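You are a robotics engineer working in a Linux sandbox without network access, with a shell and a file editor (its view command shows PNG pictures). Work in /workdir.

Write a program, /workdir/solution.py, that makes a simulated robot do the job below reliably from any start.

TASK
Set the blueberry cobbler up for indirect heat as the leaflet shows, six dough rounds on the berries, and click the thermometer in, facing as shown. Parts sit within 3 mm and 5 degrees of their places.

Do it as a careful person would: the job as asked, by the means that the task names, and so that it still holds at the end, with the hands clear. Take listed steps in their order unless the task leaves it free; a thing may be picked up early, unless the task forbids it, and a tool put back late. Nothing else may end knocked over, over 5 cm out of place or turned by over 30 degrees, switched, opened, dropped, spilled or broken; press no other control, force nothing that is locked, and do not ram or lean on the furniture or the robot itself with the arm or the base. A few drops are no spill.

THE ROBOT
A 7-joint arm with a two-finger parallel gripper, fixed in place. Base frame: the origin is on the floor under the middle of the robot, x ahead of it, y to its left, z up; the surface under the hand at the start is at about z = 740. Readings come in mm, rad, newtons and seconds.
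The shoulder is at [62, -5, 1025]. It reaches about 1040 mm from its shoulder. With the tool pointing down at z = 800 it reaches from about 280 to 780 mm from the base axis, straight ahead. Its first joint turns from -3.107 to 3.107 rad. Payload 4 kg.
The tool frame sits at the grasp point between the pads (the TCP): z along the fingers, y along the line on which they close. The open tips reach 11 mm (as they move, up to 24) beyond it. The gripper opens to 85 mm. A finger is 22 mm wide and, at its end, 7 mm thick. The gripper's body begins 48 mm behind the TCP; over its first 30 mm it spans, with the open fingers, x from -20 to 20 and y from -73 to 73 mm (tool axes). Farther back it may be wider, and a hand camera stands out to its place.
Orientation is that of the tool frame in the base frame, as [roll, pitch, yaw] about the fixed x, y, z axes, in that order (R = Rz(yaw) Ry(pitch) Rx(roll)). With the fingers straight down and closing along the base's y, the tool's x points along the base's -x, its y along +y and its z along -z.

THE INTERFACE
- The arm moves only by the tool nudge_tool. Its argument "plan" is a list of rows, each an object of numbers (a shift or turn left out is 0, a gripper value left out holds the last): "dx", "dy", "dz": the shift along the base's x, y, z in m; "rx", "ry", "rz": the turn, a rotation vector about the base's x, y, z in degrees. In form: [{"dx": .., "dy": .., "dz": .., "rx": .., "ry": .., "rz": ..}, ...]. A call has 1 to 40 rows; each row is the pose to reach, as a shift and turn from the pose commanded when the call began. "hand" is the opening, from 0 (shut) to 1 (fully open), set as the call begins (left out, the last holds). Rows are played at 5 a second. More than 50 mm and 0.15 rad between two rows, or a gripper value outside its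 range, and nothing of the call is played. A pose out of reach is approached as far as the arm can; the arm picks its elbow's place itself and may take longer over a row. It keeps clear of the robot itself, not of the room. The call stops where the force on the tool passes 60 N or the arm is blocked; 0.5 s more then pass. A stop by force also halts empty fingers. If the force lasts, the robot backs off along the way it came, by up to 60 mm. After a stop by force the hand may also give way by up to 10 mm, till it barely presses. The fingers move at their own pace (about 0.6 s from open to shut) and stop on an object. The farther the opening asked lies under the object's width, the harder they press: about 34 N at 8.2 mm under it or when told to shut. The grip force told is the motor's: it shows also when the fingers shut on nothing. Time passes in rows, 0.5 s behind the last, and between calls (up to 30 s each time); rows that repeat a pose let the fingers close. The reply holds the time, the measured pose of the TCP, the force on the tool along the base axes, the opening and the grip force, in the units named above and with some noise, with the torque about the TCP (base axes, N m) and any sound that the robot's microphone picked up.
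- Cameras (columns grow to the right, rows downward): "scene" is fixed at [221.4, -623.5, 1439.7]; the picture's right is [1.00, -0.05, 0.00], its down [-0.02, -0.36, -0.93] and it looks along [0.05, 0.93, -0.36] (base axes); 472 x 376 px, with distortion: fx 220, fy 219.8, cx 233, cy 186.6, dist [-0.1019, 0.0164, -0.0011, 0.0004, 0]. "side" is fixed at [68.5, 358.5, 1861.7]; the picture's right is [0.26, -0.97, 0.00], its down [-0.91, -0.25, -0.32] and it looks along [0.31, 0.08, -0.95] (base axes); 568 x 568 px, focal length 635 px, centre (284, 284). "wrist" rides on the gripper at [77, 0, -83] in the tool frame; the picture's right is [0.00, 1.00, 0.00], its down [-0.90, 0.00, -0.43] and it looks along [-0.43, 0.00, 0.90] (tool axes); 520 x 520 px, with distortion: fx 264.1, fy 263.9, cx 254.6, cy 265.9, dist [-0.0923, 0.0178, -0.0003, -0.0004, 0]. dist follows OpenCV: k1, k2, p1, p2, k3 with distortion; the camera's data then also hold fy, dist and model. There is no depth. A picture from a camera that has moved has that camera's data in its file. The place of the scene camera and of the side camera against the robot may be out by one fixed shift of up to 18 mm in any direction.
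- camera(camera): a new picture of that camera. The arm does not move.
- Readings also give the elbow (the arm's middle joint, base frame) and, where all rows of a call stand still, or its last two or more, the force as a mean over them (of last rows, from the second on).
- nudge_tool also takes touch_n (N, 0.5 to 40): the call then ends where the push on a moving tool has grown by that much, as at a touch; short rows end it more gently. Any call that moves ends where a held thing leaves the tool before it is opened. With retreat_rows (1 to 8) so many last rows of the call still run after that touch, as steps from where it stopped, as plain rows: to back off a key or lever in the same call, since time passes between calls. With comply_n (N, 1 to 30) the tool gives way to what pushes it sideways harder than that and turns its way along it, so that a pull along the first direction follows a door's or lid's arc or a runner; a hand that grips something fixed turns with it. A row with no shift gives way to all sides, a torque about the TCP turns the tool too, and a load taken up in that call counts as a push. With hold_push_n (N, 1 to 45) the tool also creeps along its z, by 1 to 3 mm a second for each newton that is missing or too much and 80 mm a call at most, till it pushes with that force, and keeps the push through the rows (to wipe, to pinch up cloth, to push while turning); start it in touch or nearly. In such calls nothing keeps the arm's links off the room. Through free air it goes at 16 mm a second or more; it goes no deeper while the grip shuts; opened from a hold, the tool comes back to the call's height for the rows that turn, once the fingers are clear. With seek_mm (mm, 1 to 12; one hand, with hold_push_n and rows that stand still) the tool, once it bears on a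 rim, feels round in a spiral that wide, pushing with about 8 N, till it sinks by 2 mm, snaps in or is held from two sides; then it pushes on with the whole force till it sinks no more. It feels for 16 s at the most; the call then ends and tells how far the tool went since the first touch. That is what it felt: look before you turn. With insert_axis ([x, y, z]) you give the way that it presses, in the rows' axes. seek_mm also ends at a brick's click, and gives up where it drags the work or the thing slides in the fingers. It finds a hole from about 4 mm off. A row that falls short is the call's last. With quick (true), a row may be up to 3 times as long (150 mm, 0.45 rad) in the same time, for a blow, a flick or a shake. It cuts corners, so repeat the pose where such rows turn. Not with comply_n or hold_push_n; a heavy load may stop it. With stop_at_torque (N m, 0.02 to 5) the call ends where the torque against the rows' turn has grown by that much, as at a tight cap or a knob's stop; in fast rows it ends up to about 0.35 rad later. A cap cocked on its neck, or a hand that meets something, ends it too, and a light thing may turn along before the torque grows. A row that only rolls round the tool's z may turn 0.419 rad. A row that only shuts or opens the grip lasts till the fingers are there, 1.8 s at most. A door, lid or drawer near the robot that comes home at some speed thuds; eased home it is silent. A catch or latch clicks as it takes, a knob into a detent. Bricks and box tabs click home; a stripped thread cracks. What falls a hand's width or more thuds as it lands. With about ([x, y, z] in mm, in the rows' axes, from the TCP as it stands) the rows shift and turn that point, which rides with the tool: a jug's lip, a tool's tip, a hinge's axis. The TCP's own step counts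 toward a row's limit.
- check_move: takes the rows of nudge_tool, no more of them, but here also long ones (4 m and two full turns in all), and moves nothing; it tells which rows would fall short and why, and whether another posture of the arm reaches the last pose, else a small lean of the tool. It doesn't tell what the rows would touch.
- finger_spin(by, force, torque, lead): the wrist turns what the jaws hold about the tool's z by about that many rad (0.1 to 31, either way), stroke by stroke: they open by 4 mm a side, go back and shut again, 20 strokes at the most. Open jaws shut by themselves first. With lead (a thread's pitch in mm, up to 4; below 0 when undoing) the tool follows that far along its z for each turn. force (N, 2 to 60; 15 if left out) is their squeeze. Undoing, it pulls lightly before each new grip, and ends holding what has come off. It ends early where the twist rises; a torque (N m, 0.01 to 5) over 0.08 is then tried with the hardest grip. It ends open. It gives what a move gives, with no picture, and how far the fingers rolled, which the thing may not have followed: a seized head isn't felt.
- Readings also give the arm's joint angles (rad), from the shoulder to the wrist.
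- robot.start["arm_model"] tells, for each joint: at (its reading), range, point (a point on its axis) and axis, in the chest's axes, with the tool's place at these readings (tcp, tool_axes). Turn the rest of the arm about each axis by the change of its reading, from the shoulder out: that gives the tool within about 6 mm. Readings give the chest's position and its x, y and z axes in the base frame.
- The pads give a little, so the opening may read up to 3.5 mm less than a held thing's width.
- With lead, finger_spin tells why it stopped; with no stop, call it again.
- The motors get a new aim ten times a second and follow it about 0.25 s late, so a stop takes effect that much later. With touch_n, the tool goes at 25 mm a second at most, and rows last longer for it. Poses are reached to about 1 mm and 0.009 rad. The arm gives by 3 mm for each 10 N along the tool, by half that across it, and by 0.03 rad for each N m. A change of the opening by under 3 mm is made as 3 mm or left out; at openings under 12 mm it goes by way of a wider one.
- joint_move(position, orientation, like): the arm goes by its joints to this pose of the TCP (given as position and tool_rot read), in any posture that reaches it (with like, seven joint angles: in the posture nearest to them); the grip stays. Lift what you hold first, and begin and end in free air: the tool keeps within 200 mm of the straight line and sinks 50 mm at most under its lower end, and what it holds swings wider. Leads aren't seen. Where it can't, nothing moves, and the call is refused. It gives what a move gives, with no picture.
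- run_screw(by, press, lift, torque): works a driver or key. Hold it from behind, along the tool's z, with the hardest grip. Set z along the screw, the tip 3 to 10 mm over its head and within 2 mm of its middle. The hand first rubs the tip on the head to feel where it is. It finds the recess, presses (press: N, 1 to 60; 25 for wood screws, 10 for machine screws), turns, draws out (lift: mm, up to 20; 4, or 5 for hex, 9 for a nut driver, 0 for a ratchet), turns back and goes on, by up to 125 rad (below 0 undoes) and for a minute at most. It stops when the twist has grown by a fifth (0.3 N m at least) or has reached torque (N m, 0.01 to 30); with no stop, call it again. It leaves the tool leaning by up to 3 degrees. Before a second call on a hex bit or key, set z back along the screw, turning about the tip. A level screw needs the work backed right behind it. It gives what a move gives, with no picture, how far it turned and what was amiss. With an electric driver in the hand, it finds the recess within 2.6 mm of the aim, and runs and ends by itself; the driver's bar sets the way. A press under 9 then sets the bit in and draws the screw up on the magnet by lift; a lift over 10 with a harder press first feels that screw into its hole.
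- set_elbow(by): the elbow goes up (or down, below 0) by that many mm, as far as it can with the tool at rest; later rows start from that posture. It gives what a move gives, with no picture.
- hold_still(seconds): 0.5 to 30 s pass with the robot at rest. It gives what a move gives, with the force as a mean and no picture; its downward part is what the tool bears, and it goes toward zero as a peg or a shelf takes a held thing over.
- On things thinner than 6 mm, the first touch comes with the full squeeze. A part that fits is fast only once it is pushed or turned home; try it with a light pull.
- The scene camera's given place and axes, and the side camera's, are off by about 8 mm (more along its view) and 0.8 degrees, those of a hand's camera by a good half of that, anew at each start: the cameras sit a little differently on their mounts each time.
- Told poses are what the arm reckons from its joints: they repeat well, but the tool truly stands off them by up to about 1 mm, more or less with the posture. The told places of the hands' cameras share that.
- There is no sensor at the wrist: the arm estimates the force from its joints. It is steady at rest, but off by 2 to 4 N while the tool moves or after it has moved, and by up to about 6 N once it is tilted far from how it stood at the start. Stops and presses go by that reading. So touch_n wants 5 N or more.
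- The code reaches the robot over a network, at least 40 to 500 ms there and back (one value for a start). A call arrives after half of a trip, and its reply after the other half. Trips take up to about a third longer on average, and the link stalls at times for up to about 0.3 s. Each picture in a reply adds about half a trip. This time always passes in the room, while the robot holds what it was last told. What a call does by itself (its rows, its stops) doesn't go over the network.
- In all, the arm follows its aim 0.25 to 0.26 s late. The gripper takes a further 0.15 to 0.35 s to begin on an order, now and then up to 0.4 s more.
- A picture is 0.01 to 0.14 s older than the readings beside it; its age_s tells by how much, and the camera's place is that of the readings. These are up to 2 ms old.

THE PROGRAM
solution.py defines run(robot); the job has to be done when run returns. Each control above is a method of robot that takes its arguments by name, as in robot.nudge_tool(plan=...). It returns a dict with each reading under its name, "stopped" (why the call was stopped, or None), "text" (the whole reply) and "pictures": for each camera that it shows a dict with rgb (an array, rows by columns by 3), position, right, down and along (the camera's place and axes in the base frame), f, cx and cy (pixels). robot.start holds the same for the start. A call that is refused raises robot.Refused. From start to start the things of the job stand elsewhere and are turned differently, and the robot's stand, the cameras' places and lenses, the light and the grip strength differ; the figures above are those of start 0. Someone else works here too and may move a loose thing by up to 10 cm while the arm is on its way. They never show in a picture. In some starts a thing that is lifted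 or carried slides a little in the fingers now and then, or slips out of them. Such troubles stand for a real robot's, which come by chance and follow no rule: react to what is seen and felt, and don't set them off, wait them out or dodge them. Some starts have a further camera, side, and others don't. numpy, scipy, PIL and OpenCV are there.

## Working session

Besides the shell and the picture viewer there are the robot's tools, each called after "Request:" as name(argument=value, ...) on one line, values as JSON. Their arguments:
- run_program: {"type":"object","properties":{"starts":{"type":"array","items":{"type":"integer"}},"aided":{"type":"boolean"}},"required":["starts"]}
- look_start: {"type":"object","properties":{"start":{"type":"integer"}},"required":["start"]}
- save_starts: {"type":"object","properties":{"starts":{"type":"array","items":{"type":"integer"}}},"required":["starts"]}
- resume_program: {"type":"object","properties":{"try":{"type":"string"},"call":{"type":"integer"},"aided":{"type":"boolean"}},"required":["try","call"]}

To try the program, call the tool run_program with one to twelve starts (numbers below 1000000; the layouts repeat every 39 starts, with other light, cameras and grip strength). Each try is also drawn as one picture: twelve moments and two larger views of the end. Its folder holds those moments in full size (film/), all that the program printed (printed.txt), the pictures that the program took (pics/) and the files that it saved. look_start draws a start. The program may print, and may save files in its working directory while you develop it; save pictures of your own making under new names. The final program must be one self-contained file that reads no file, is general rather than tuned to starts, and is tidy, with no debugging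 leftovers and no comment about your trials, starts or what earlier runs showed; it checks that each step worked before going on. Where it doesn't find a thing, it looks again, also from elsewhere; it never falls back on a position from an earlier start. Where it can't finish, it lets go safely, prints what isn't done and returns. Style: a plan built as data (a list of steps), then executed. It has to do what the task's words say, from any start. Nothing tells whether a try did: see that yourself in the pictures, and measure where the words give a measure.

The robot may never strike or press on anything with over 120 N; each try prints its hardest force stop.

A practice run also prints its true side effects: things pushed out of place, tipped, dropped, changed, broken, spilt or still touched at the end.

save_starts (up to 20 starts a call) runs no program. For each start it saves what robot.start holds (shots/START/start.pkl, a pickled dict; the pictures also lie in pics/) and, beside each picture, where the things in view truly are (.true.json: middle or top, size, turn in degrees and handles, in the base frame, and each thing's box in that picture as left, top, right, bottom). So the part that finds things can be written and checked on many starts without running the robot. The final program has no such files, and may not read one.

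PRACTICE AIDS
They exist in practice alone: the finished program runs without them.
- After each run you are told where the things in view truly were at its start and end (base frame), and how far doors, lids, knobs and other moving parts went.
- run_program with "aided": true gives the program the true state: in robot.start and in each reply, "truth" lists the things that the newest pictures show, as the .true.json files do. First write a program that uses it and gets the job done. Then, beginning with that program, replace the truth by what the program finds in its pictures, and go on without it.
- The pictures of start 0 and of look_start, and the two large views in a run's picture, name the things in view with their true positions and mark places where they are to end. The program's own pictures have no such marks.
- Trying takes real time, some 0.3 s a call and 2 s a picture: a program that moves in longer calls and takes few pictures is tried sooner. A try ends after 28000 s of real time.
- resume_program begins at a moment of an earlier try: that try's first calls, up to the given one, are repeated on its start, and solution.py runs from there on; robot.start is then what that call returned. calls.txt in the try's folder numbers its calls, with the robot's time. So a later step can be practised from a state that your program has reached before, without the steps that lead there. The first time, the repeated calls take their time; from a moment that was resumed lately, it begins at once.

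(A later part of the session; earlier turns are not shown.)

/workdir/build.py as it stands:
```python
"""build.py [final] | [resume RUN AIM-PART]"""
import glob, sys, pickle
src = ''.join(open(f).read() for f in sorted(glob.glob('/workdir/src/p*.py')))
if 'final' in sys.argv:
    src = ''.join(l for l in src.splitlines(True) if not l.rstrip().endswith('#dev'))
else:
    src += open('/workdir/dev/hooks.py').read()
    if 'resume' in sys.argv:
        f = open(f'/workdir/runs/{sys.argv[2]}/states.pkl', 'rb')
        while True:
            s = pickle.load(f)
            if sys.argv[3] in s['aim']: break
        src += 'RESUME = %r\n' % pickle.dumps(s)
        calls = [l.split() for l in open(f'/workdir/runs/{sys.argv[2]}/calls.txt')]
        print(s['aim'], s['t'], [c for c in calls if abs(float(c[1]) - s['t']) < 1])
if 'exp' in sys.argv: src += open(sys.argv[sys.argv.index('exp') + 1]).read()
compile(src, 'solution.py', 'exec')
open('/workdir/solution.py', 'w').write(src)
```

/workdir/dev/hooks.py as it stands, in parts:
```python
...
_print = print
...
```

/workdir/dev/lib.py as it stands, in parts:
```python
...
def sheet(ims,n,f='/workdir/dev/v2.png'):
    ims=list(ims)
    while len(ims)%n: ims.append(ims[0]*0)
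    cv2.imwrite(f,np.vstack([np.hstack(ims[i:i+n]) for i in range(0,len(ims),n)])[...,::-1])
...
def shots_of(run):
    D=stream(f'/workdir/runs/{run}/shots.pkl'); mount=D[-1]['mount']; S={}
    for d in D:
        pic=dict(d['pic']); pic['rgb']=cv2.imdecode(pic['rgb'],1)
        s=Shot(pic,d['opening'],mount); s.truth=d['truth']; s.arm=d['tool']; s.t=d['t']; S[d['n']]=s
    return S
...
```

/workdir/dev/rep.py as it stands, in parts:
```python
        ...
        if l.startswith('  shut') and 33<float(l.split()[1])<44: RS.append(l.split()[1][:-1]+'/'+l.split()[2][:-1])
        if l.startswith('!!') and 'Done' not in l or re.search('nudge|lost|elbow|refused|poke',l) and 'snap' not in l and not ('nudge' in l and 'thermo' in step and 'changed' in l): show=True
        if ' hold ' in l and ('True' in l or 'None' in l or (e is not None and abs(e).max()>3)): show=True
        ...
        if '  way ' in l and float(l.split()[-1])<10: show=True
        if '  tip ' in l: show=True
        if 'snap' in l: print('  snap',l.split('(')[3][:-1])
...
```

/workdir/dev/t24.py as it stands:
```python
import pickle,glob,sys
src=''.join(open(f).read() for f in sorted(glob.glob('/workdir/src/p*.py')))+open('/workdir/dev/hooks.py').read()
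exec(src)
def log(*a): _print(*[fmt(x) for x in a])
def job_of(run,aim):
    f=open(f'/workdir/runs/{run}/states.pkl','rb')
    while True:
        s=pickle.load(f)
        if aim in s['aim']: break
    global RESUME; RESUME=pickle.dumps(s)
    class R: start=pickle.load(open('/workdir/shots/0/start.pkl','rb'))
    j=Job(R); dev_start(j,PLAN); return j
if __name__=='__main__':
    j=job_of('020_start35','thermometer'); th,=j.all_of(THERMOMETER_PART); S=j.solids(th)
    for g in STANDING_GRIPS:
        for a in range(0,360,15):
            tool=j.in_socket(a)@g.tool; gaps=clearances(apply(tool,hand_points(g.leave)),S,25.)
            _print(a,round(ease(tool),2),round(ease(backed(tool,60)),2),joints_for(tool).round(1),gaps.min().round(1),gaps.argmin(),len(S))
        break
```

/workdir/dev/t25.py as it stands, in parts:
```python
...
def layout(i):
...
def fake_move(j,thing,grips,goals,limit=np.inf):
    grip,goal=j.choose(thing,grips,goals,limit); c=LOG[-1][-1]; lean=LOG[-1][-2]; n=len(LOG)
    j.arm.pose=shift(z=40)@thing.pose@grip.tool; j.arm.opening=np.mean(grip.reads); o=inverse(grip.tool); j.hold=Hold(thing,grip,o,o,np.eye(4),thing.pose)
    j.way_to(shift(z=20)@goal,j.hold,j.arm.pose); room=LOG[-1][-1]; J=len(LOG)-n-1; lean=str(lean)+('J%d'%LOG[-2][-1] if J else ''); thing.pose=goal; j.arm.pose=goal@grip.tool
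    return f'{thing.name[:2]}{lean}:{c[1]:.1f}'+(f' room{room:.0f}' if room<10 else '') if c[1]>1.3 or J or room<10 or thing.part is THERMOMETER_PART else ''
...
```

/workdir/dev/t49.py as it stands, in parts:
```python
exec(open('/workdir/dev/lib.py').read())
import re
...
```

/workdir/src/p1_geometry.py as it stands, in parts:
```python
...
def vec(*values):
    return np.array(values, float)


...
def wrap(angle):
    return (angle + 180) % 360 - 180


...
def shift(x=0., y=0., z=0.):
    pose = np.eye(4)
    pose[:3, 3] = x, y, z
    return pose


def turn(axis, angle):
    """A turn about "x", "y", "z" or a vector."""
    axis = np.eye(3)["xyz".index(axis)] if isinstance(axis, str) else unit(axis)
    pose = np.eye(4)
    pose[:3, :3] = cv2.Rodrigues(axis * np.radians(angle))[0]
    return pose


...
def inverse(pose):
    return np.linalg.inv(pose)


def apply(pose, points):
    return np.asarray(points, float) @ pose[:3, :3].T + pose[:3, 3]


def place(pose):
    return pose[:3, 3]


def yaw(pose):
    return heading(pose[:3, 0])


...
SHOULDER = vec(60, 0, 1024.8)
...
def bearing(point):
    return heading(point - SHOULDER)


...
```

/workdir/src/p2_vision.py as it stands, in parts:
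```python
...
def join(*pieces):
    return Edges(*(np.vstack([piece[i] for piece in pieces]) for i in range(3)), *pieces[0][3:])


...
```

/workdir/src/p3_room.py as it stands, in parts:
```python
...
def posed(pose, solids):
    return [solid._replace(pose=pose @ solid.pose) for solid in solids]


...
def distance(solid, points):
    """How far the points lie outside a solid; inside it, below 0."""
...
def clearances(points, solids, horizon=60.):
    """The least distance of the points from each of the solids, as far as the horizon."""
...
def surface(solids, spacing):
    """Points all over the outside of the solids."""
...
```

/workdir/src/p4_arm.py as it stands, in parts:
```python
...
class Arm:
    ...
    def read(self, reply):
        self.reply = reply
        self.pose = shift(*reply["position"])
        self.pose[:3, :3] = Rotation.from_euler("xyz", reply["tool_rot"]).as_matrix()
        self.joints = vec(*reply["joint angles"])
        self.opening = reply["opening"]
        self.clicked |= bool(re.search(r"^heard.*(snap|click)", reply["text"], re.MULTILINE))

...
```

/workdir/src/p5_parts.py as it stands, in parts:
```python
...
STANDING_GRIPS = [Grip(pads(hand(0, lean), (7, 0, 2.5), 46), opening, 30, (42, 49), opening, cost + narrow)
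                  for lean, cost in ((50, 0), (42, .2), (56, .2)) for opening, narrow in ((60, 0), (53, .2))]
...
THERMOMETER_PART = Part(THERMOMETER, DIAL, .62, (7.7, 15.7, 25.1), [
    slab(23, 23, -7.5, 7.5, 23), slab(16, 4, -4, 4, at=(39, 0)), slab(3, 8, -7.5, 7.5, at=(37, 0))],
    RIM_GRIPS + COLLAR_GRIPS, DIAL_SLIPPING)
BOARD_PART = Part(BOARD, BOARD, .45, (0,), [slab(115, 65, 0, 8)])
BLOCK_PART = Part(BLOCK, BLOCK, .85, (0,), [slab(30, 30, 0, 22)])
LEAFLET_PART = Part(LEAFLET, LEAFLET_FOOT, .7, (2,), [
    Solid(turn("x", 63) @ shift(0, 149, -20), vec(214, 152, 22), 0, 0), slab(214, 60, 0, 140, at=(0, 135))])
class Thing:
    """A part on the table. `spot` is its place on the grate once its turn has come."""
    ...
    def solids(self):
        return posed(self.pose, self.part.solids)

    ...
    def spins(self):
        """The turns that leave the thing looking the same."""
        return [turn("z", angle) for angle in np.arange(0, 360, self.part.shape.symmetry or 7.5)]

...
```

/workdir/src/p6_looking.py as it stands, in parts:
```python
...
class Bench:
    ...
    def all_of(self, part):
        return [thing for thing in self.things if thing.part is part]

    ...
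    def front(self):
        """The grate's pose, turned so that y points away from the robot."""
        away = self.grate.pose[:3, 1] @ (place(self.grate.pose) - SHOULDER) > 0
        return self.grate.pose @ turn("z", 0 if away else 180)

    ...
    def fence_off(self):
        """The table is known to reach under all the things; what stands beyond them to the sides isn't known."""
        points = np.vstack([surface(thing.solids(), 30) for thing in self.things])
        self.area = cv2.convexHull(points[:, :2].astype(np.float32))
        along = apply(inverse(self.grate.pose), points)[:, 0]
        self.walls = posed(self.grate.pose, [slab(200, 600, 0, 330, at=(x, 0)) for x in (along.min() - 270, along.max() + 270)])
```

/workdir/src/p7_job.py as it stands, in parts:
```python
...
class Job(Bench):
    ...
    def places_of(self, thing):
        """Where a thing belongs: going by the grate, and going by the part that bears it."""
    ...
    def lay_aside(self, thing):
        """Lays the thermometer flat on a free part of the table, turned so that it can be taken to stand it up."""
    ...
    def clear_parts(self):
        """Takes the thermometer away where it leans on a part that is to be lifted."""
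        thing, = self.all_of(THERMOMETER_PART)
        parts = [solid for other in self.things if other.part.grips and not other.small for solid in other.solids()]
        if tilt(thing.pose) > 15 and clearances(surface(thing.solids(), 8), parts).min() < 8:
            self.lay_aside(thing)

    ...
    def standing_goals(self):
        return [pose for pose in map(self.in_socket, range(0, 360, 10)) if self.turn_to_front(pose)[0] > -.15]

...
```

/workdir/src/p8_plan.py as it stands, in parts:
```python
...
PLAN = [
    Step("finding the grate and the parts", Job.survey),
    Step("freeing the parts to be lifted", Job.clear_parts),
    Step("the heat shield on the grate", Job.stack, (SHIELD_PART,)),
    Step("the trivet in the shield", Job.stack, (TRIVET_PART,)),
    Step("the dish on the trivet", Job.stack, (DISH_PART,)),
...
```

```bash
cd /workdir; python3 build.py; cat > dev/t51.py <<'EOF'
"""planner on randomly disturbed layouts: t51 FIRST LAST"""
import sys,time; A=sys.argv[1:]; sys.argv=sys.argv[:1]
exec(open('/workdir/dev/t25.py').read().split("if __name__=='__main__':")[0])
def disturbed(seed):
    R=np.random.default_rng(seed); j=layout(seed%39); F=j.front()
    if not j.all_of(LEAFLET_PART): j.things.append(Thing(LEAFLET_PART,F@shift(R.uniform(-100,100),R.uniform(126,168),3)@turn('z',R.uniform(-8,8))))
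    if not j.all_of(BLOCK_PART): j.things.append(Thing(BLOCK_PART,F@shift(-255,-215,0)))
    board=(j.all_of(BOARD_PART) or [None])[0]
    for t in j.things:
        if not t.part.grips: continue
        others=[s for o in j.things if o is not t and (o is not board or not t.small) for s in o.solids()]
        if R.random()<.3 and clearances(surface(t.solids(),6),others).min()>-3: continue
        for _ in range(200):
            a=R.uniform(0,360); p=place(t.pose)+R.uniform(0,100)*turn('z',a)[:3,0]
            on=t.small and board and distance(board.solids()[0],vec(*p[:2],744))<0
            P=shift(*p[:2],740+t.part.levels[0]+(8 if on else 0))@turn('z',R.uniform(0,360) if t.small or R.random()<.5 else yaw(t.pose))
            pts=surface(posed(P,t.part.solids),6); loc=apply(inverse(F),pts)
            if clearances(pts,others).min()>1 and loc[:,1].min()>-290 and loc[:,0].min()>-430 and np.hypot(*(p-SHOULDER)[:2])<950 and np.hypot(*(p-SHOULDER)[:2])>270: t.pose=P; break
    j.fence_off(); return j
def plan_all(j):
    out=[]; th=(j.all_of(THERMOMETER_PART) or [None])[0]
    j.move=lambda thing,goals: out.append('aside '+fake_move(j,thing,thing.part.grips,goals))
    try:
        if th: t=th; j.clear_parts()
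        for step in PLAN[2:11]:
            part,spot=(*step.arguments,(0,0))[:2]; L=[t for t in j.all_of(part) if t.spot is None]
            if not L: continue
            t=max(L,key=j.elbow_room); t.spot=spot; out.append(fake_move(j,t,part.grips,[j.places_of(t)[0]@s for s in t.spins()]))
        if th:
            t=th; goals=j.standing_goals()
            try: out.append(fake_move(j,th,STANDING_GRIPS,goals,2.5))
            except NoGrip: j.lay_aside(th); out.append(fake_move(j,th,STANDING_GRIPS,goals))
    except Trouble as e:
        p=place(t.pose); out.append('TROUBLE %s at %s r %.0f yaw-bearing %.0f room %.0f'%(e,p.round(),np.hypot(*(p-SHOULDER)[:2]),wrap(yaw(t.pose)-bearing(p)),clearances(surface(t.solids(),8),[s for o in j.things if o is not t and o.part is not BOARD_PART for s in o.solids()]).min()))
    return out
if __name__=='__main__':
    for seed in range(int(A[0]),int(A[1])):
        _print(seed,' '.join(o for o in plan_all(disturbed(seed)) if o),flush=True)
EOF
OMP_NUM_THREADS=1 OPENBLAS_NUM_THREADS=1 nohup python3 dev/t51.py 0 117 > dev/t51.out 2>&1 &
sleep 25; cat dev/t51.out
```

```text
0 th50:0.6
```

Request:
run_program(starts=[25,26,27,28,29,30,31,33], aided=true)

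```text
start 25: the program ran to its end; ended at 230 s after 105 calls; force stops 0; side effects: none; picture: runs/038_start25/film.png
truly, at the start (base frame, mm): iron baking grate middle [535.0, -430.0, 757.0], turned -180.0 degrees; heat shield middle [818.0, -470.0, 750.0], turned 4.0 degrees; wire trivet middle [191.0, -533.0, 755.0], turned -118.0 degrees; blueberry dish middle [216.0, -254.0, 766.0], turned 176.0 degrees; dough round middle [717.0, -249.0, 750.0], turned 5.0 degrees; dough round middle [544.0, -185.0, 758.0], turned 68.0 degrees; dough round middle [414.0, -200.0, 750.0], turned -144.0 degrees; dough round middle [732.0, -337.0, 750.0], turned -22.0 degrees; dough round middle [555.0, -280.0, 758.0], turned -88.0 degrees; dough round middle [422.0, -285.0, 754.0], turned -27.0 degrees; grate thermometer middle [738.0, -155.0, 747.0], turned -22.0 degrees; floured board middle [555.0, -243.0, 744.0], turned -180.0 degrees; gas valve middle [-50.0, -365.0, 764.0], turned -163.0 degrees; gas valve middle [-50.0, -295.0, 764.0], turned 180.0 degrees; gas valve middle [-50.0, -435.0, 764.0], turned -146.0 degrees; leaflet middle [556.0, -678.0, 873.0], turned 178.0 degrees
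truly, at the end (base frame, mm): iron baking grate middle [535.0, -430.0, 757.0], turned 180.0 degrees; heat shield middle [549.0, -430.0, 767.0], turned 0.0 degrees; wire trivet middle [549.0, -430.0, 776.0], turned -180.0 degrees; blueberry dish middle [362.0, -329.0, 786.0], turned -114.0 degrees; dough round middle [717.0, -249.0, 750.0], turned 5.0 degrees; dough round middle [544.0, -185.0, 758.0], turned 68.0 degrees; dough round middle [414.0, -200.0, 750.0], turned -144.0 degrees; dough round middle [732.0, -337.0, 750.0], turned -22.0 degrees; dough round middle [555.0, -280.0, 758.0], turned -88.0 degrees; dough round middle [422.0, -285.0, 754.0], turned -27.0 degrees; grate thermometer middle [738.0, -155.0, 747.0], turned -22.0 degrees; floured board middle [555.0, -243.0, 744.0], turned -180.0 degrees; wooden block middle [785.0, -225.0, 751.0], turned -180.0 degrees; leaflet middle [556.0, -678.0, 873.0], turned 178.0 degrees
Trouble with the dish on the trivet: the dish isn't in the fingers.
Trouble with the dish on the trivet: the dish isn't where it was.
Trouble with the dish on the trivet: the dish isn't where it was.
Trouble with the dish on the trivet: the dish isn't where it was.
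Trouble with the dish on the trivet: the dish isn't where it was.
Trouble with the dish on the trivet: the dish isn't where it was.
Not done: the dish on the trivet; the front middle dough round; the front left dough round; the front right dough round; the back middle dough round; the back left dough round; the back right dough round; a look over the six rounds; the thermometer clicked in, facing the front; the last look over the cobbler.

start 26: the program ran to its end; ended at 687 s after 308 calls; force stops 0; side effects: none; picture: runs/038_start26/film.png
truly, at the start (base frame, mm): iron baking grate middle [535.0, -430.0, 757.0], turned -180.0 degrees; heat shield middle [796.0, -413.0, 750.0], turned -91.0 degrees; wire trivet middle [190.0, -642.0, 755.0], turned -69.0 degrees; blueberry dish middle [212.0, -273.0, 766.0], turned 175.0 degrees; dough round middle [686.0, -176.0, 755.0], turned -11.0 degrees; dough round middle [555.0, -171.0, 757.0], turned 60.0 degrees; dough round middle [406.0, -289.0, 750.0], turned -14.0 degrees; dough round middle [655.0, -271.0, 758.0], turned -110.0 degrees; dough round middle [558.0, -258.0, 758.0], turned 48.0 degrees; dough round middle [481.0, -295.0, 758.0], turned -169.0 degrees; grate thermometer middle [886.0, -229.0, 748.0], turned 139.0 degrees; floured board middle [559.0, -239.0, 744.0], turned -178.0 degrees
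truly, at the end (base frame, mm): iron baking grate middle [535.0, -430.0, 757.0], turned 180.0 degrees; heat shield middle [550.0, -430.0, 767.0], turned 0.0 degrees; wire trivet middle [550.0, -429.0, 776.0], turned 0.0 degrees; blueberry dish middle [549.0, -430.0, 817.0], turned 0.0 degrees; dough round middle [549.0, -403.0, 835.0], turned -71.0 degrees; dough round middle [606.0, -402.0, 835.0], turned 79.0 degrees; dough round middle [606.0, -457.0, 835.0], turned 77.0 degrees; dough round middle [494.0, -402.0, 835.0], turned -125.0 degrees; dough round middle [549.0, -458.0, 835.0], turned -5.0 degrees; dough round middle [495.0, -457.0, 835.0], turned -146.0 degrees; grate thermometer middle [404.0, -352.0, 798.0], turned -180.0 degrees; floured board middle [559.0, -239.0, 744.0], turned -178.0 degrees; leaflet middle [581.0, -689.0, 873.0], turned 174.0 degrees; wooden block middle [785.0, -225.0, 751.0], turned -180.0 degrees
Done.

start 27: the program ran to its end; ended at 394 s after 225 calls; force stops 0; side effects: none; picture: runs/038_start27/film.png
truly, at the start (base frame, mm): iron baking grate middle [530.0, 435.0, 757.0], turned -90.0 degrees; heat shield middle [489.0, 754.0, 750.0], turned -175.0 degrees; wire trivet middle [550.0, 143.0, 755.0], turned -90.0 degrees; blueberry dish middle [366.0, 127.0, 766.0], turned -85.0 degrees; dough round middle [302.0, 508.0, 758.0], turned -94.0 degrees; dough round middle [384.0, 548.0, 756.0], turned -76.0 degrees; dough round middle [364.0, 307.0, 757.0], turned 166.0 degrees; dough round middle [521.0, 621.0, 750.0], turned 76.0 degrees; dough round middle [306.0, 366.0, 758.0], turned -100.0 degrees; dough round middle [278.0, 594.0, 750.0], turned 81.0 degrees; grate thermometer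 middle [322.0, 449.0, 756.0], turned 34.0 degrees; gas valve middle [465.0, -150.0, 764.0], turned -73.0 degrees; gas valve middle [535.0, -150.0, 764.0], turned -56.0 degrees; gas valve middle [395.0, -150.0, 764.0], turned -90.0 degrees; sealing washer middle [523.0, -235.0, 762.0], turned -90.0 degrees; sealing washer middle [465.0, -235.0, 762.0], turned -90.0 degrees
truly, at the end (base frame, mm): iron baking grate middle [530.0, 435.0, 757.0], turned -90.0 degrees; heat shield middle [529.0, 449.0, 767.0], turned -90.0 degrees; wire trivet middle [531.0, 449.0, 776.0], turned -90.0 degrees; blueberry dish middle [531.0, 450.0, 817.0], turned 90.0 degrees; dough round middle [302.0, 508.0, 758.0], turned -94.0 degrees; dough round middle [384.0, 548.0, 756.0], turned -76.0 degrees; dough round middle [364.0, 307.0, 757.0], turned 166.0 degrees; dough round middle [521.0, 621.0, 750.0], turned 76.0 degrees; dough round middle [306.0, 366.0, 758.0], turned -100.0 degrees; dough round middle [278.0, 623.0, 762.0], turned 43.0 degrees; grate thermometer middle [322.0, 449.0, 756.0], turned 34.0 degrees; floured board middle [334.0, 430.0, 744.0], turned -94.0 degrees; leaflet middle [758.0, 437.0, 873.0], turned -86.0 degrees; wooden block middle [325.0, 685.0, 751.0], turned -90.0 degrees
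Trouble with the front middle dough round: the dough round isn't in the fingers.
Trouble with the front middle dough round: the dough round isn't to be found.
Trouble with the front middle dough round: the dough round isn't to be found.
Trouble with the front middle dough round: the dough round isn't to be found.
Trouble with the front middle dough round: the dough round isn't to be found.
Trouble with the front middle dough round: the dough round isn't to be found.
Not done: the front middle dough round; the front left dough round; the front right dough round; the back middle dough round; the back left dough round; the back right dough round; a look over the six rounds; the thermometer clicked in, facing the front; the last look over the cobbler.

start 28: the program ran to its end; ended at 679 s after 317 calls; force stops 0; side effects: none; picture: runs/038_start28/film.png
truly, at the start (base frame, mm): iron baking grate middle [528.0, -498.0, 757.0], turned -178.0 degrees; heat shield middle [828.0, -471.0, 750.0], turned -117.0 degrees; wire trivet middle [164.0, -642.0, 755.0], turned 174.0 degrees; blueberry dish middle [206.0, -321.0, 766.0], turned -164.0 degrees; dough round middle [675.0, -225.0, 757.0], turned 107.0 degrees; dough round middle [577.0, -220.0, 756.0], turned -66.0 degrees; dough round middle [479.0, -256.0, 758.0], turned -134.0 degrees; dough round middle [631.0, -330.0, 758.0], turned -111.0 degrees; dough round middle [555.0, -330.0, 758.0], turned -88.0 degrees; dough round middle [486.0, -342.0, 758.0], turned 110.0 degrees; grate thermometer middle [902.0, -266.0, 748.0], turned -46.0 degrees; floured board middle [555.0, -293.0, 744.0], turned 180.0 degrees
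truly, at the end (base frame, mm): iron baking grate middle [528.0, -498.0, 757.0], turned -178.0 degrees; heat shield middle [542.0, -497.0, 767.0], turned -178.0 degrees; wire trivet middle [543.0, -498.0, 776.0], turned -178.0 degrees; blueberry dish middle [543.0, -496.0, 817.0], turned 3.0 degrees; dough round middle [597.0, -466.0, 835.0], turned 71.0 degrees; dough round middle [541.0, -469.0, 835.0], turned -132.0 degrees; dough round middle [486.0, -470.0, 835.0], turned -109.0 degrees; dough round middle [543.0, -524.0, 835.0], turned -153.0 degrees; dough round middle [600.0, -522.0, 835.0], turned -99.0 degrees; dough round middle [488.0, -527.0, 835.0], turned 98.0 degrees; grate thermometer middle [394.0, -425.0, 798.0], turned -178.0 degrees; floured board middle [555.0, -293.0, 744.0], turned 180.0 degrees; leaflet middle [529.0, -739.0, 873.0], turned 180.0 degrees; wooden block middle [785.0, -275.0, 751.0], turned -180.0 degrees
Trouble with the thermometer clicked in, facing the front: there is no way to take the thermometer.
Done.

start 29: the program ran to its end; ended at 612 s after 300 calls; force stops 0; side effects: none; picture: runs/038_start29/film.png
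truly, at the start (base frame, mm): iron baking grate middle [539.0, 467.0, 757.0], turned -89.0 degrees; heat shield middle [528.0, 784.0, 750.0], turned 88.0 degrees; wire trivet middle [664.0, 91.0, 755.0], turned -151.0 degrees; blueberry dish middle [365.0, 162.0, 766.0], turned -96.0 degrees; dough round middle [371.0, 577.0, 758.0], turned -144.0 degrees; dough round middle [269.0, 509.0, 756.0], turned 114.0 degrees; dough round middle [284.0, 373.0, 754.0], turned -64.0 degrees; dough round middle [400.0, 676.0, 750.0], turned 4.0 degrees; dough round middle [341.0, 466.0, 758.0], turned 178.0 degrees; dough round middle [395.0, 396.0, 758.0], turned 9.0 degrees; grate thermometer middle [295.0, 635.0, 753.0], turned 161.0 degrees; floured board middle [343.0, 505.0, 744.0], turned -90.0 degrees
truly, at the end (base frame, mm): iron baking grate middle [539.0, 467.0, 757.0], turned -89.0 degrees; heat shield middle [539.0, 482.0, 767.0], turned 91.0 degrees; wire trivet middle [539.0, 482.0, 776.0], turned -89.0 degrees; blueberry dish middle [539.0, 480.0, 817.0], turned 91.0 degrees; dough round middle [510.0, 537.0, 835.0], turned -151.0 degrees; dough round middle [512.0, 423.0, 835.0], turned -11.0 degrees; dough round middle [510.0, 479.0, 835.0], turned -114.0 degrees; dough round middle [566.0, 537.0, 835.0], turned -10.0 degrees; dough round middle [567.0, 480.0, 835.0], turned 134.0 degrees; dough round middle [568.0, 424.0, 835.0], turned 3.0 degrees; grate thermometer middle [463.0, 335.0, 798.0], turned -89.0 degrees; floured board middle [343.0, 505.0, 744.0], turned -90.0 degrees; leaflet middle [792.0, 490.0, 873.0], turned -84.0 degrees; wooden block middle [325.0, 735.0, 751.0], turned -90.0 degrees
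Trouble with the front middle dough round: the dough round isn't where it was.
Done.

start 30: the program ran to its end; ended at 651 s after 285 calls; force stops 0; side effects: none; picture: runs/038_start30/film.png
truly, at the start (base frame, mm): iron baking grate middle [530.0, -440.0, 757.0], turned -179.0 degrees; heat shield middle [815.0, -415.0, 750.0], turned -85.0 degrees; wire trivet middle [232.0, -514.0, 755.0], turned -163.0 degrees; blueberry dish middle [228.0, -280.0, 766.0], turned -174.0 degrees; dough round middle [710.0, -209.0, 750.0], turned -78.0 degrees; dough round middle [546.0, -204.0, 758.0], turned -157.0 degrees; dough round middle [470.0, -204.0, 758.0], turned -134.0 degrees; dough round middle [648.0, -278.0, 758.0], turned 93.0 degrees; dough round middle [630.0, -192.0, 758.0], turned -87.0 degrees; dough round middle [564.0, -286.0, 758.0], turned -109.0 degrees; grate thermometer middle [890.0, -233.0, 748.0], turned -92.0 degrees; gas valve middle [-50.0, -435.0, 764.0], turned -146.0 degrees; gas valve middle [-50.0, -365.0, 764.0], turned -163.0 degrees; gas valve middle [-50.0, -295.0, 764.0], turned 180.0 degrees; peg board middle [-135.0, -365.0, 753.0], turned 180.0 degrees
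truly, at the end (base frame, mm): iron baking grate middle [530.0, -440.0, 757.0], turned -179.0 degrees; heat shield middle [544.0, -439.0, 767.0], turned 2.0 degrees; wire trivet middle [544.0, -440.0, 776.0], turned -178.0 degrees; blueberry dish middle [543.0, -439.0, 817.0], turned 2.0 degrees; dough round middle [488.0, -467.0, 835.0], turned -103.0 degrees; dough round middle [600.0, -465.0, 835.0], turned -177.0 degrees; dough round middle [544.0, -468.0, 835.0], turned 175.0 degrees; dough round middle [542.0, -411.0, 835.0], turned 43.0 degrees; dough round middle [598.0, -410.0, 835.0], turned -107.0 degrees; dough round middle [486.0, -414.0, 835.0], turned -122.0 degrees; grate thermometer middle [397.0, -365.0, 798.0], turned -178.0 degrees; floured board middle [546.0, -241.0, 744.0], turned -180.0 degrees; leaflet middle [604.0, -676.0, 873.0], turned 177.0 degrees; wooden block middle [785.0, -225.0, 751.0], turned -180.0 degrees
Done.

start 31: the program ran to its end; ended at 641 s after 314 calls; force stops 0; side effects: none; picture: runs/038_start31/film.png
truly, at the start (base frame, mm): iron baking grate middle [447.0, -442.0, 757.0], turned -177.0 degrees; heat shield middle [716.0, -429.0, 750.0], turned -85.0 degrees; wire trivet middle [131.0, -548.0, 755.0], turned -160.0 degrees; blueberry dish middle [109.0, -253.0, 766.0], turned -11.0 degrees; dough round middle [573.0, -197.0, 758.0], turned 96.0 degrees; dough round middle [450.0, -169.0, 756.0], turned 85.0 degrees; dough round middle [328.0, -188.0, 755.0], turned 25.0 degrees; dough round middle [531.0, -280.0, 758.0], turned -111.0 degrees; dough round middle [455.0, -280.0, 758.0], turned -88.0 degrees; dough round middle [323.0, -292.0, 754.0], turned -156.0 degrees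; grate thermometer middle [398.0, -281.0, 756.0], turned 136.0 degrees; floured board middle [455.0, -243.0, 744.0], turned -180.0 degrees; leaflet middle [504.0, -695.0, 873.0], turned 175.0 degrees
truly, at the end (base frame, mm): iron baking grate middle [447.0, -442.0, 757.0], turned -177.0 degrees; heat shield middle [461.0, -441.0, 767.0], turned 3.0 degrees; wire trivet middle [460.0, -442.0, 776.0], turned -177.0 degrees; blueberry dish middle [460.0, -441.0, 817.0], turned -177.0 degrees; dough round middle [402.0, -415.0, 835.0], turned 159.0 degrees; dough round middle [459.0, -412.0, 835.0], turned 59.0 degrees; dough round middle [514.0, -411.0, 835.0], turned 131.0 degrees; dough round middle [462.0, -469.0, 835.0], turned -153.0 degrees; dough round middle [406.0, -472.0, 835.0], turned -107.0 degrees; dough round middle [519.0, -466.0, 835.0], turned -66.0 degrees; grate thermometer middle [312.0, -371.0, 798.0], turned -177.0 degrees; floured board middle [455.0, -243.0, 744.0], turned -180.0 degrees; leaflet middle [504.0, -695.0, 873.0], turned 175.0 degrees; wooden block middle [685.0, -225.0, 751.0], turned -180.0 degrees
Trouble with the trivet in the shield: the fingers met something on the way to the trivet.
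Done.

start 33: the program ran to its end; ended at 875 s after 384 calls; force stops 0; side effects: none; picture: runs/038_start33/film.png
truly, at the start (base frame, mm): iron baking grate middle [493.0, 437.0, 757.0], turned -87.0 degrees; heat shield middle [476.0, 747.0, 750.0], turned 177.0 degrees; wire trivet middle [621.0, 51.0, 755.0], turned -28.0 degrees; blueberry dish middle [294.0, 151.0, 766.0], turned -87.0 degrees; dough round middle [218.0, 520.0, 756.0], turned 1.0 degrees; dough round middle [320.0, 323.0, 756.0], turned -99.0 degrees; dough round middle [226.0, 343.0, 757.0], turned -119.0 degrees; dough round middle [239.0, 607.0, 750.0], turned 13.0 degrees; dough round middle [330.0, 445.0, 758.0], turned 4.0 degrees; dough round middle [432.0, 191.0, 750.0], turned 66.0 degrees; grate thermometer middle [324.0, 563.0, 754.0], turned 151.0 degrees; floured board middle [293.0, 444.0, 744.0], turned -88.0 degrees; leaflet middle [724.0, 463.0, 873.0], turned -89.0 degrees
truly, at the end (base frame, mm): iron baking grate middle [493.0, 437.0, 757.0], turned -87.0 degrees; heat shield middle [494.0, 451.0, 767.0], turned 93.0 degrees; wire trivet middle [495.0, 451.0, 776.0], turned -87.0 degrees; blueberry dish middle [494.0, 451.0, 817.0], turned 93.0 degrees; dough round middle [521.0, 452.0, 835.0], turned -71.0 degrees; dough round middle [468.0, 393.0, 835.0], turned -99.0 degrees; dough round middle [462.0, 505.0, 835.0], turned 126.0 degrees; dough round middle [524.0, 397.0, 835.0], turned 162.0 degrees; dough round middle [518.0, 509.0, 835.0], turned -8.0 degrees; dough round middle [465.0, 449.0, 835.0], turned 54.0 degrees; grate thermometer middle [423.0, 301.0, 798.0], turned -86.0 degrees; floured board middle [293.0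, 444.0, 744.0], turned -88.0 degrees; leaflet middle [724.0, 463.0, 873.0], turned -89.0 degrees; wooden block middle [275.0, 685.0, 751.0], turned -90.0 degrees
Trouble with the back right dough round: the dough round isn't in the fingers.
Done.
```

```bash
cd /workdir; sed -i "s/ and not ('nudge' in l and 'thermo' in step and 'changed' in l): show=True/ and not ('nudge' in l and ('thermo' in step and 'changed' in l or 'dough' in step and 'row 3: the held' in l)): show=True/; s/        if '  tip ' in l: show=True/        if '  tip ' in l and float(l.split(']')[0].split()[-1])>-7.1: show=True/" dev/rep.py; python3 dev/rep.py 038 | cut -c1-165 | uniq | grep -v "Not done"
```

```text
##### 038_start25 !! Trouble with the dish on the trivet: the dish isn't where
dish on the trivet t  nudge 180.80 stopped in row 18: the held thing left the tool; t ()  (110.88 97.27) (-0.80 1.90 -0.60) 0.00 29.90
dish on the trivet t  lost 0.00 29.90
dish on the trivet t  !! Trouble with the dish on the trivet: the dish isn't in the fingers.
dish on the trivet t  !! Trouble with the dish on the trivet: the dish isn't where it was.
  rounds
  END shi 0.0 z767 a0 | tri 0.0 z776 a0 | dis 212.5 z786 a66 TILT25 | rou 189.6 z750 | rou 217.1 z758 | rou 216.9 z750 | rou 142.7 z750 | rou 122.1 z758 | rou 136.9 
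##### 038_start26 == None t 685.90
heat shield on the gr #12 hold (0.95 True [ 4.9 -0.   0.1] [-1.6 -1.9 -0.5]) 3.20 25.50 err [-0.7 -3.8  2.9] yaw -0.3 truetilt 2
heat shield on the gr #13 hold (0.85 True [-0.3  0.1 -1.1] [-4.4 -3.7 -1. ]) 3.60 25.90 err [-2.2  0.5  7.5] yaw -0.7 truetilt 5
heat shield on the gr nudge 105.00 stopped in row 5: the force on the tool changed by ()  (9.12 0.38) (-1.60 1.50 -0.50) 2.80 25.20
dish on the trivet t  #24 sits dish (0 0) 0.95 miss 2.33 [-0.8  2.2] err [-0.7  0.2  1.2] yaw -0.2 truetilt 0
dish on the trivet t  nudge 242.20 stopped in row 6: the force on the tool changed by ()  (3.15 0.44) (-1.20 -0.50 -3.30) 3.60 26.00
thermometer clicked i #73 hold (0.72 True [ 1.   0.3 -0.5] [-0.2  0.7 -5.7]) 45.60 30.10 err [-1.4 -0.8  0.1] yaw 84.8 truetilt 6
thermometer clicked i #74 hold (0.73 True [ 0.7  0.2 -1. ] [-0.1  0.  -6.3]) 45.60 29.60 err [-1.2 -0.3  0.4] yaw -68.1 truetilt 1
  snap -0.60 1.00 9.90) 14.00 29.5
  rounds 40.4/1.6 41.6/0.5 40.8/1.6 42.0/1.8 41.6/1.1 42.0/0.7
  END shi 1.0 z767 a0 | tri 1.4 z776 a0 | dis 0.0 z817 a0 | rou 1.0 z835 | rou 1.0 z835 | rou 1.4 z835 | rou 1.0 z835 | rou 0.0 z835 | rou 2.2 z835 | the 0.5 z798 a0
##### 038_start27 !! Trouble with the front middle dough round: the dough roun
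dish on the trivet t  #24 sits dish (0 0) 0.80 miss 2.20 [ 1.5 -1.6] err [ 1.2 -1.6  0.2] yaw -0.1 truetilt 0
dish on the trivet t  nudge 225.00 stopped in row 4: the force on the tool changed by ()  (7.25 0.38) (0.10 0.40 -3.70) 4.00 34.40
front middle dough ro nudge 254.60 stopped in row 5: the held thing left the tool; th (heard: thud)  (0.19 0.16) (1.80 0.00 2.80) 38.40 0.00
front middle dough ro lost 38.40 0.00
front middle dough ro !! Trouble with the front middle dough round: the dough round isn't in the fingers.
front middle dough ro !! Trouble with the front middle dough round: the dough round isn't to be found.
  rounds 39.2/2.4
  END shi 1.0 z767 a0 | tri 1.0 z776 a0 | dis 1.4 z817 a0 | rou 200.0 z758 | rou 125.6 z756 TILT20 | rou 162.6 z757 TILT21 | rou 117.5 z750 | rou 197.9 z758 | rou 25
##### 038_start28 == None t 678.40
front left dough roun #39 down 0.54 -2.94
thermometer clicked i !! Trouble with the thermometer clicked in, facing the front: there is no way to take the thermometer.
  snap -1.60 3.00 6.60) 13.90 40.5
  rounds 42.0/1.1 42.0/1.2 41.5/1.9 42.0/0.9 42.0/0.8 41.5/0.4
  END shi 0.5 z767 a0 | tri 1.1 z776 a0 | dis 1.8 z817 a1 | rou 1.6 z835 | rou 0.5 z835 | rou 1.8 z835 | rou 1.5 z835 | rou 1.9 z835 | rou 1.1 z835 | the 0.9 z798 a0
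##### 038_start29 == None t 611.40
front middle dough ro !! Trouble with the front middle dough round: the dough round isn't where it was.
front middle dough ro #33 down 0.63 -2.40
front right dough rou #44 down 0.59 -1.72
back left dough round #55 sits dish (0 0) 0.76 miss 2.15 [ 0.7 -2. ] err [ 0.2 -1.3 -0.1] yaw 0.0 truetilt 0
  snap 1.60 -3.50 14.80) 13.90 42.6
  rounds 41.5/1.0 42.2/0.9 42.2/0.6 40.5/1.6 41.5/1.1 42.2/1.2
  END shi 1.0 z767 a0 | tri 1.0 z776 a0 | dis 1.0 z817 a0 | rou 0.5 z835 | rou 1.5 z835 | rou 1.7 z835 | rou 0.5 z835 | rou 1.5 z835 | rou 1.5 z835 | the 0.3 z798 a0
##### 038_start30 == None t 649.60
back right dough roun nudge 472.80 stopped in row 6: the held thing left the tool; th ()  (0.75 0.11) (0.60 0.30 -1.60) 41.00 1.20
back right dough roun #54 sits dough round (56 -28) 0.78 miss 2.57 [-1.  -1.2] err [-0.2 -0.1 -0.4] yaw 0.0 truetilt 0
back right dough roun #54 sits dough round (56 28) 0.79 miss 2.14 [ 0.1 -0.2] err [-0.4 -0.1 -0.4] yaw 0.0 truetilt 0
back right dough roun grip dough round lean 45 (0.45 2.41)
  snap -1.10 1.00 11.50) 14.00 36.7
  rounds 40.2/1.6 41.7/0.8 41.7/0.7 42.1/0.8 42.1/0.8 41.0/2.0 42.1/1.3
  END shi 0.8 z767 a1 | tri 0.2 z776 a1 | dis 1.3 z817 a1 | rou 1.8 z835 | rou 1.8 z835 | rou 0.5 z835 | rou 1.7 z835 | rou 1.7 z835 | rou 2.0 z835 | the 1.4 z798 a1
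##### 038_start31 == None t 640.30
trivet in the shield  nudge 123.10 stopped in row 8: the force on the tool changed by ()  (6.28 0.22) (0.70 -0.60 1.90) 54.90 0.00
trivet in the shield  !! Trouble with the trivet in the shield: the fingers met something on the way to the trivet.
front right dough rou #42 down 0.61 -1.76
front right dough rou #43 sits dough round (56 -28) 0.89 miss 2.48 [0.6 1.4] err [0.4 0.5 0.7] yaw 0.0 truetilt 0
front right dough rou grip dough round lean 12 (0.42 2.28)
back left dough round #59 sits dough round (-56 28) 0.89 miss 2.87 [-2.   2.1] err [-0.3  0.4  0.7] yaw 0.0 truetilt 0
back left dough round grip dough round lean 0 (0.30 2.05)
thermometer clicked i #75 hold (0.75 True [-1.3 -0.2  0. ] [0.1 0.9 3.2]) 46.00 32.00 err [1.3 1.5 0.4] yaw 0.4 truetilt 91
  snap -2.60 1.10 9.90) 14.00 31.5
  rounds 42.4/0.5 41.6/1.3 42.0/1.1 42.4/1.2 41.6/1.5 42.0/1.0 42.4/1.0 42.0/1.3
  END shi 0.3 z767 a0 | tri 1.2 z776 a0 | dis 1.0 z817 a0 | rou 2.0 z835 | rou 1.4 z835 | rou 1.6 z835 | rou 0.5 z835 | rou 0.5 z835 | rou 0.7 z835 | the 0.6 z798 a0
##### 038_start33 == None t 873.70
heat shield on the gr #12 hold (0.94 False [-0.5  0.2  0. ] [-1.4  2.9  0.2]) 3.20 38.80 err [-0.2 -3.4  4.6] yaw -0.9 truetilt 2
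heat shield on the gr #13 hold (0.82 False [0.8 0.1 0.1] [-3.3  1.1  0.1]) 3.20 38.70 err [-4.2 -0.9  9.5] yaw -2.3 truetilt 2
dish on the trivet t  #24 sits dish (0 0) 0.82 miss 2.55 [ 1.  -2.4] err [ 0.2 -0.7  1.8] yaw -0.1 truetilt 0
front left dough roun #38 down 0.66 -2.02
front right dough rou #45 sits dough round (0 -28) 0.78 miss 2.38 [ 0.4 -1.4] err [-0.8 -1.1  0.5] yaw 0.0 truetilt 0
back middle dough rou #49 down 0.61 -2.05
back right dough roun nudge 549.40 stopped in row 14: the held thing left the tool; t ()  (3.50 0.40) (0.50 0.60 0.00) 41.60 0.00
back right dough roun lost 41.60 0.00
back right dough roun !! Trouble with the back right dough round: the dough round isn't in the fingers.
back right dough roun #67 near dough round [531.2 387.8 827.4] tilt 10.0 err [ 0.5 -0.9  2.3] yaw 0.0 truetilt 180
back right dough roun #71 sits dough round (0 28) 0.76 miss 4.95 [3.3 3.7] err [-0.1 -1.   0.5] yaw 0.0 truetilt 0
back right dough roun #71 sits dough round (56 28) 0.11 miss inf [0.7 0.3] err [-6.   9.9  0.5] yaw 0.0 truetilt 180
back right dough roun grip dough round lean 35 (0.65 2.14)
ok over the six round grip dough round lean 35 (0.35 2.07)
ok over the six round nudge 700.70 stopped in row 3: the held thing left the tool; th ()  (0.26 0.08) (1.50 0.40 0.70) 42.00 1.70
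thermometer clicked i #93 hold (0.80 True [-0.2  0.  -6. ] [0.1 7.3 0.4]) 46.10 42.80 err [ 0.5  0.  -1.2] yaw 0.5 truetilt 81
thermometer clicked i #94 hold (0.89 True [-0.9 -0.2 -2.4] [ 0.  10.3 -0.4]) 46.10 43.10 err [-0.5 -0.5  1.2] yaw 13.3 truetilt 3
thermometer clicked i #95 hold (0.75 True [-0.9 -0.2 -3. ] [ 0.1  9.6 -0.7]) 46.10 42.70 err [-0.6 -0.1  0.3] yaw -33.1 truetilt 1
  snap -4.50 -3.50 15.10) 14.00 42.6
  rounds 41.6/1.5 42.0/0.8 42.4/0.9 41.6/1.5 41.6/1.4 42.0/1.1 42.0/0.7 42.0/1.2 42.0/1.1
  END shi 1.7 z767 a0 | tri 2.7 z776 a0 | dis 1.7 z817 a0 | rou 0.9 z835 | rou 1.0 z835 | rou 0.8 z835 | rou 1.0 z835 TILT180 | rou 0.9 z835 | rou 0.9 z835 | the 1.9
```

```bash
cd /workdir; awk '/== the dish/{p=1} p' runs/038_start25/log.txt | head -24 | cut -c1-170; awk '/== the front middle/{p=1} p' runs/038_start27/log.txt | head -14 | cut -c1-170
```

```text
== the dish on the trivet t 151.90
    seek dish (0.98 0.98 0.47 0.46 0.35 0.31)
  #20 top dish [ 215.4 -253.5  740.1] tilt 0.0 err [-0.6  0.5  0.1] yaw 0.2 truetilt 0
  way 17.83
  grip dish lean 13 (0.00 0.24)
  near 0.83 (1.53 0.83)
  #21 near dish [ 215.4 -253.5  740.1] tilt 0.0 err [-0.6  0.5  0.1] yaw 0.2 truetilt 0
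  shut 3.70 35.50 (-0.90 0.70 0.40) [ 0.3 -0.1  0.4]
  #22 hold (0.66 False [ 0.5 -0.8 -0.6] [-0.3  0.3 -0.2]) 3.70 35.40 err [-1.4 -0.2  0.5] yaw 0.3 truetilt 1
  way 17.44
    nudge 180.80 stopped in row 18: the held thing left the tool; t ()  (110.88 97.27) (-0.80 1.90 -0.60) 0.00 29.90
  lost 0.00 29.90
!! Trouble with the dish on the trivet: the dish isn't in the fingers.
    seek dish (0.35 0.34 0.25 0.19 0.17 0.15)
    seek dish (0.54 0.48 0.26 0.25 0.25 0.23)
    seek dish (0.72 0.56 0.41 0.14 0.09 0.03)
    seek dish (0.50 0.46 0.41 0.40)
  #26 top dish [ 523.7 -434.2  794. ] tilt 1.0 err [ 161.5 -105.6   34. ] yaw -65.8 truetilt 25
  way 20.00
  grip dish lean 13 (0.00 0.06)
  near 0.14 (2.05 1.96)
!! Trouble with the dish on the trivet: the dish isn't where it was.
    seek dish (0.50 0.47 0.44 0.32)
    seek dish (0.56 0.45 0.45 0.39)
== the front middle dough round t 233.30
    seek dough round (0.81 0.81 0.81 0.34 0.21 0.20)
  #36 top dough round [278.3 593.5 740. ] tilt 0.0 err [ 0.3 -0.5  0. ] yaw 0.0 truetilt 0
  way 20.00
  grip dough round lean 0 (0.00 0.09)
  near 0.78 (1.35 0.83)
  #37 near dough round [278.4 593.7 740. ] tilt 0.0 err [ 0.4 -0.3  0. ] yaw 0.0 truetilt 0
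  shut 39.20 2.40 (0.50 -0.60 3.00) [0.2 0.1 0.7]
  way 20.00
    nudge 254.60 stopped in row 5: the held thing left the tool; th (heard: thud)  (0.19 0.16) (1.80 0.00 2.80) 38.40 0.00
  #38 round 0.16 38.40 0.00 err [ -5.2 -26.  112.1] yaw 0.0 truetilt 105
  lost 38.40 0.00
!! Trouble with the front middle dough round: the dough round isn't in the fingers.
    seek dough round (0.30 0.27 0.27 0.27 0.25 0.24)
```

```bash
cd /workdir; cat > dev/t47.py <<'EOF'
"""t47 SIZE RUN:N ... -> sheet"""
exec(open('/workdir/dev/lib.py').read())
ims=[]; C={}; z=int(sys.argv[1])
for a in sys.argv[2:]:
    run,n=a.split(':'); n=int(n)
    if run not in C: C[run]=shots_of(run)
    im=cv2.resize(C[run][n].rgb.astype('u1'),(z,z),interpolation=cv2.INTER_AREA); cv2.putText(im,a[4:],(3,14),0,.5,(255,0,255),1); ims.append(im)
sheet(ims,min(len(ims),1300//z))
EOF
python3 dev/t47.py 420 038_start25:23 038_start25:24 038_start25:25 038_start27:40 038_start27:41 038_start33:67; cat dev/t51.out | grep -c . ; grep TROUBLE dev/t51.out | sed 's/.*TROUBLE//' | head -30
```

```text
37
 there is no way to take the thermometer at [ 207. -586.  757.] r 604 yaw-bearing -90 room 60
 there is no way to take the trivet at [ 754. -279.  740.] r 748 yaw-bearing -170 room 55
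 there is no way to take the thermometer at [591. 110. 757.] r 542 yaw-bearing -90 room 60
```

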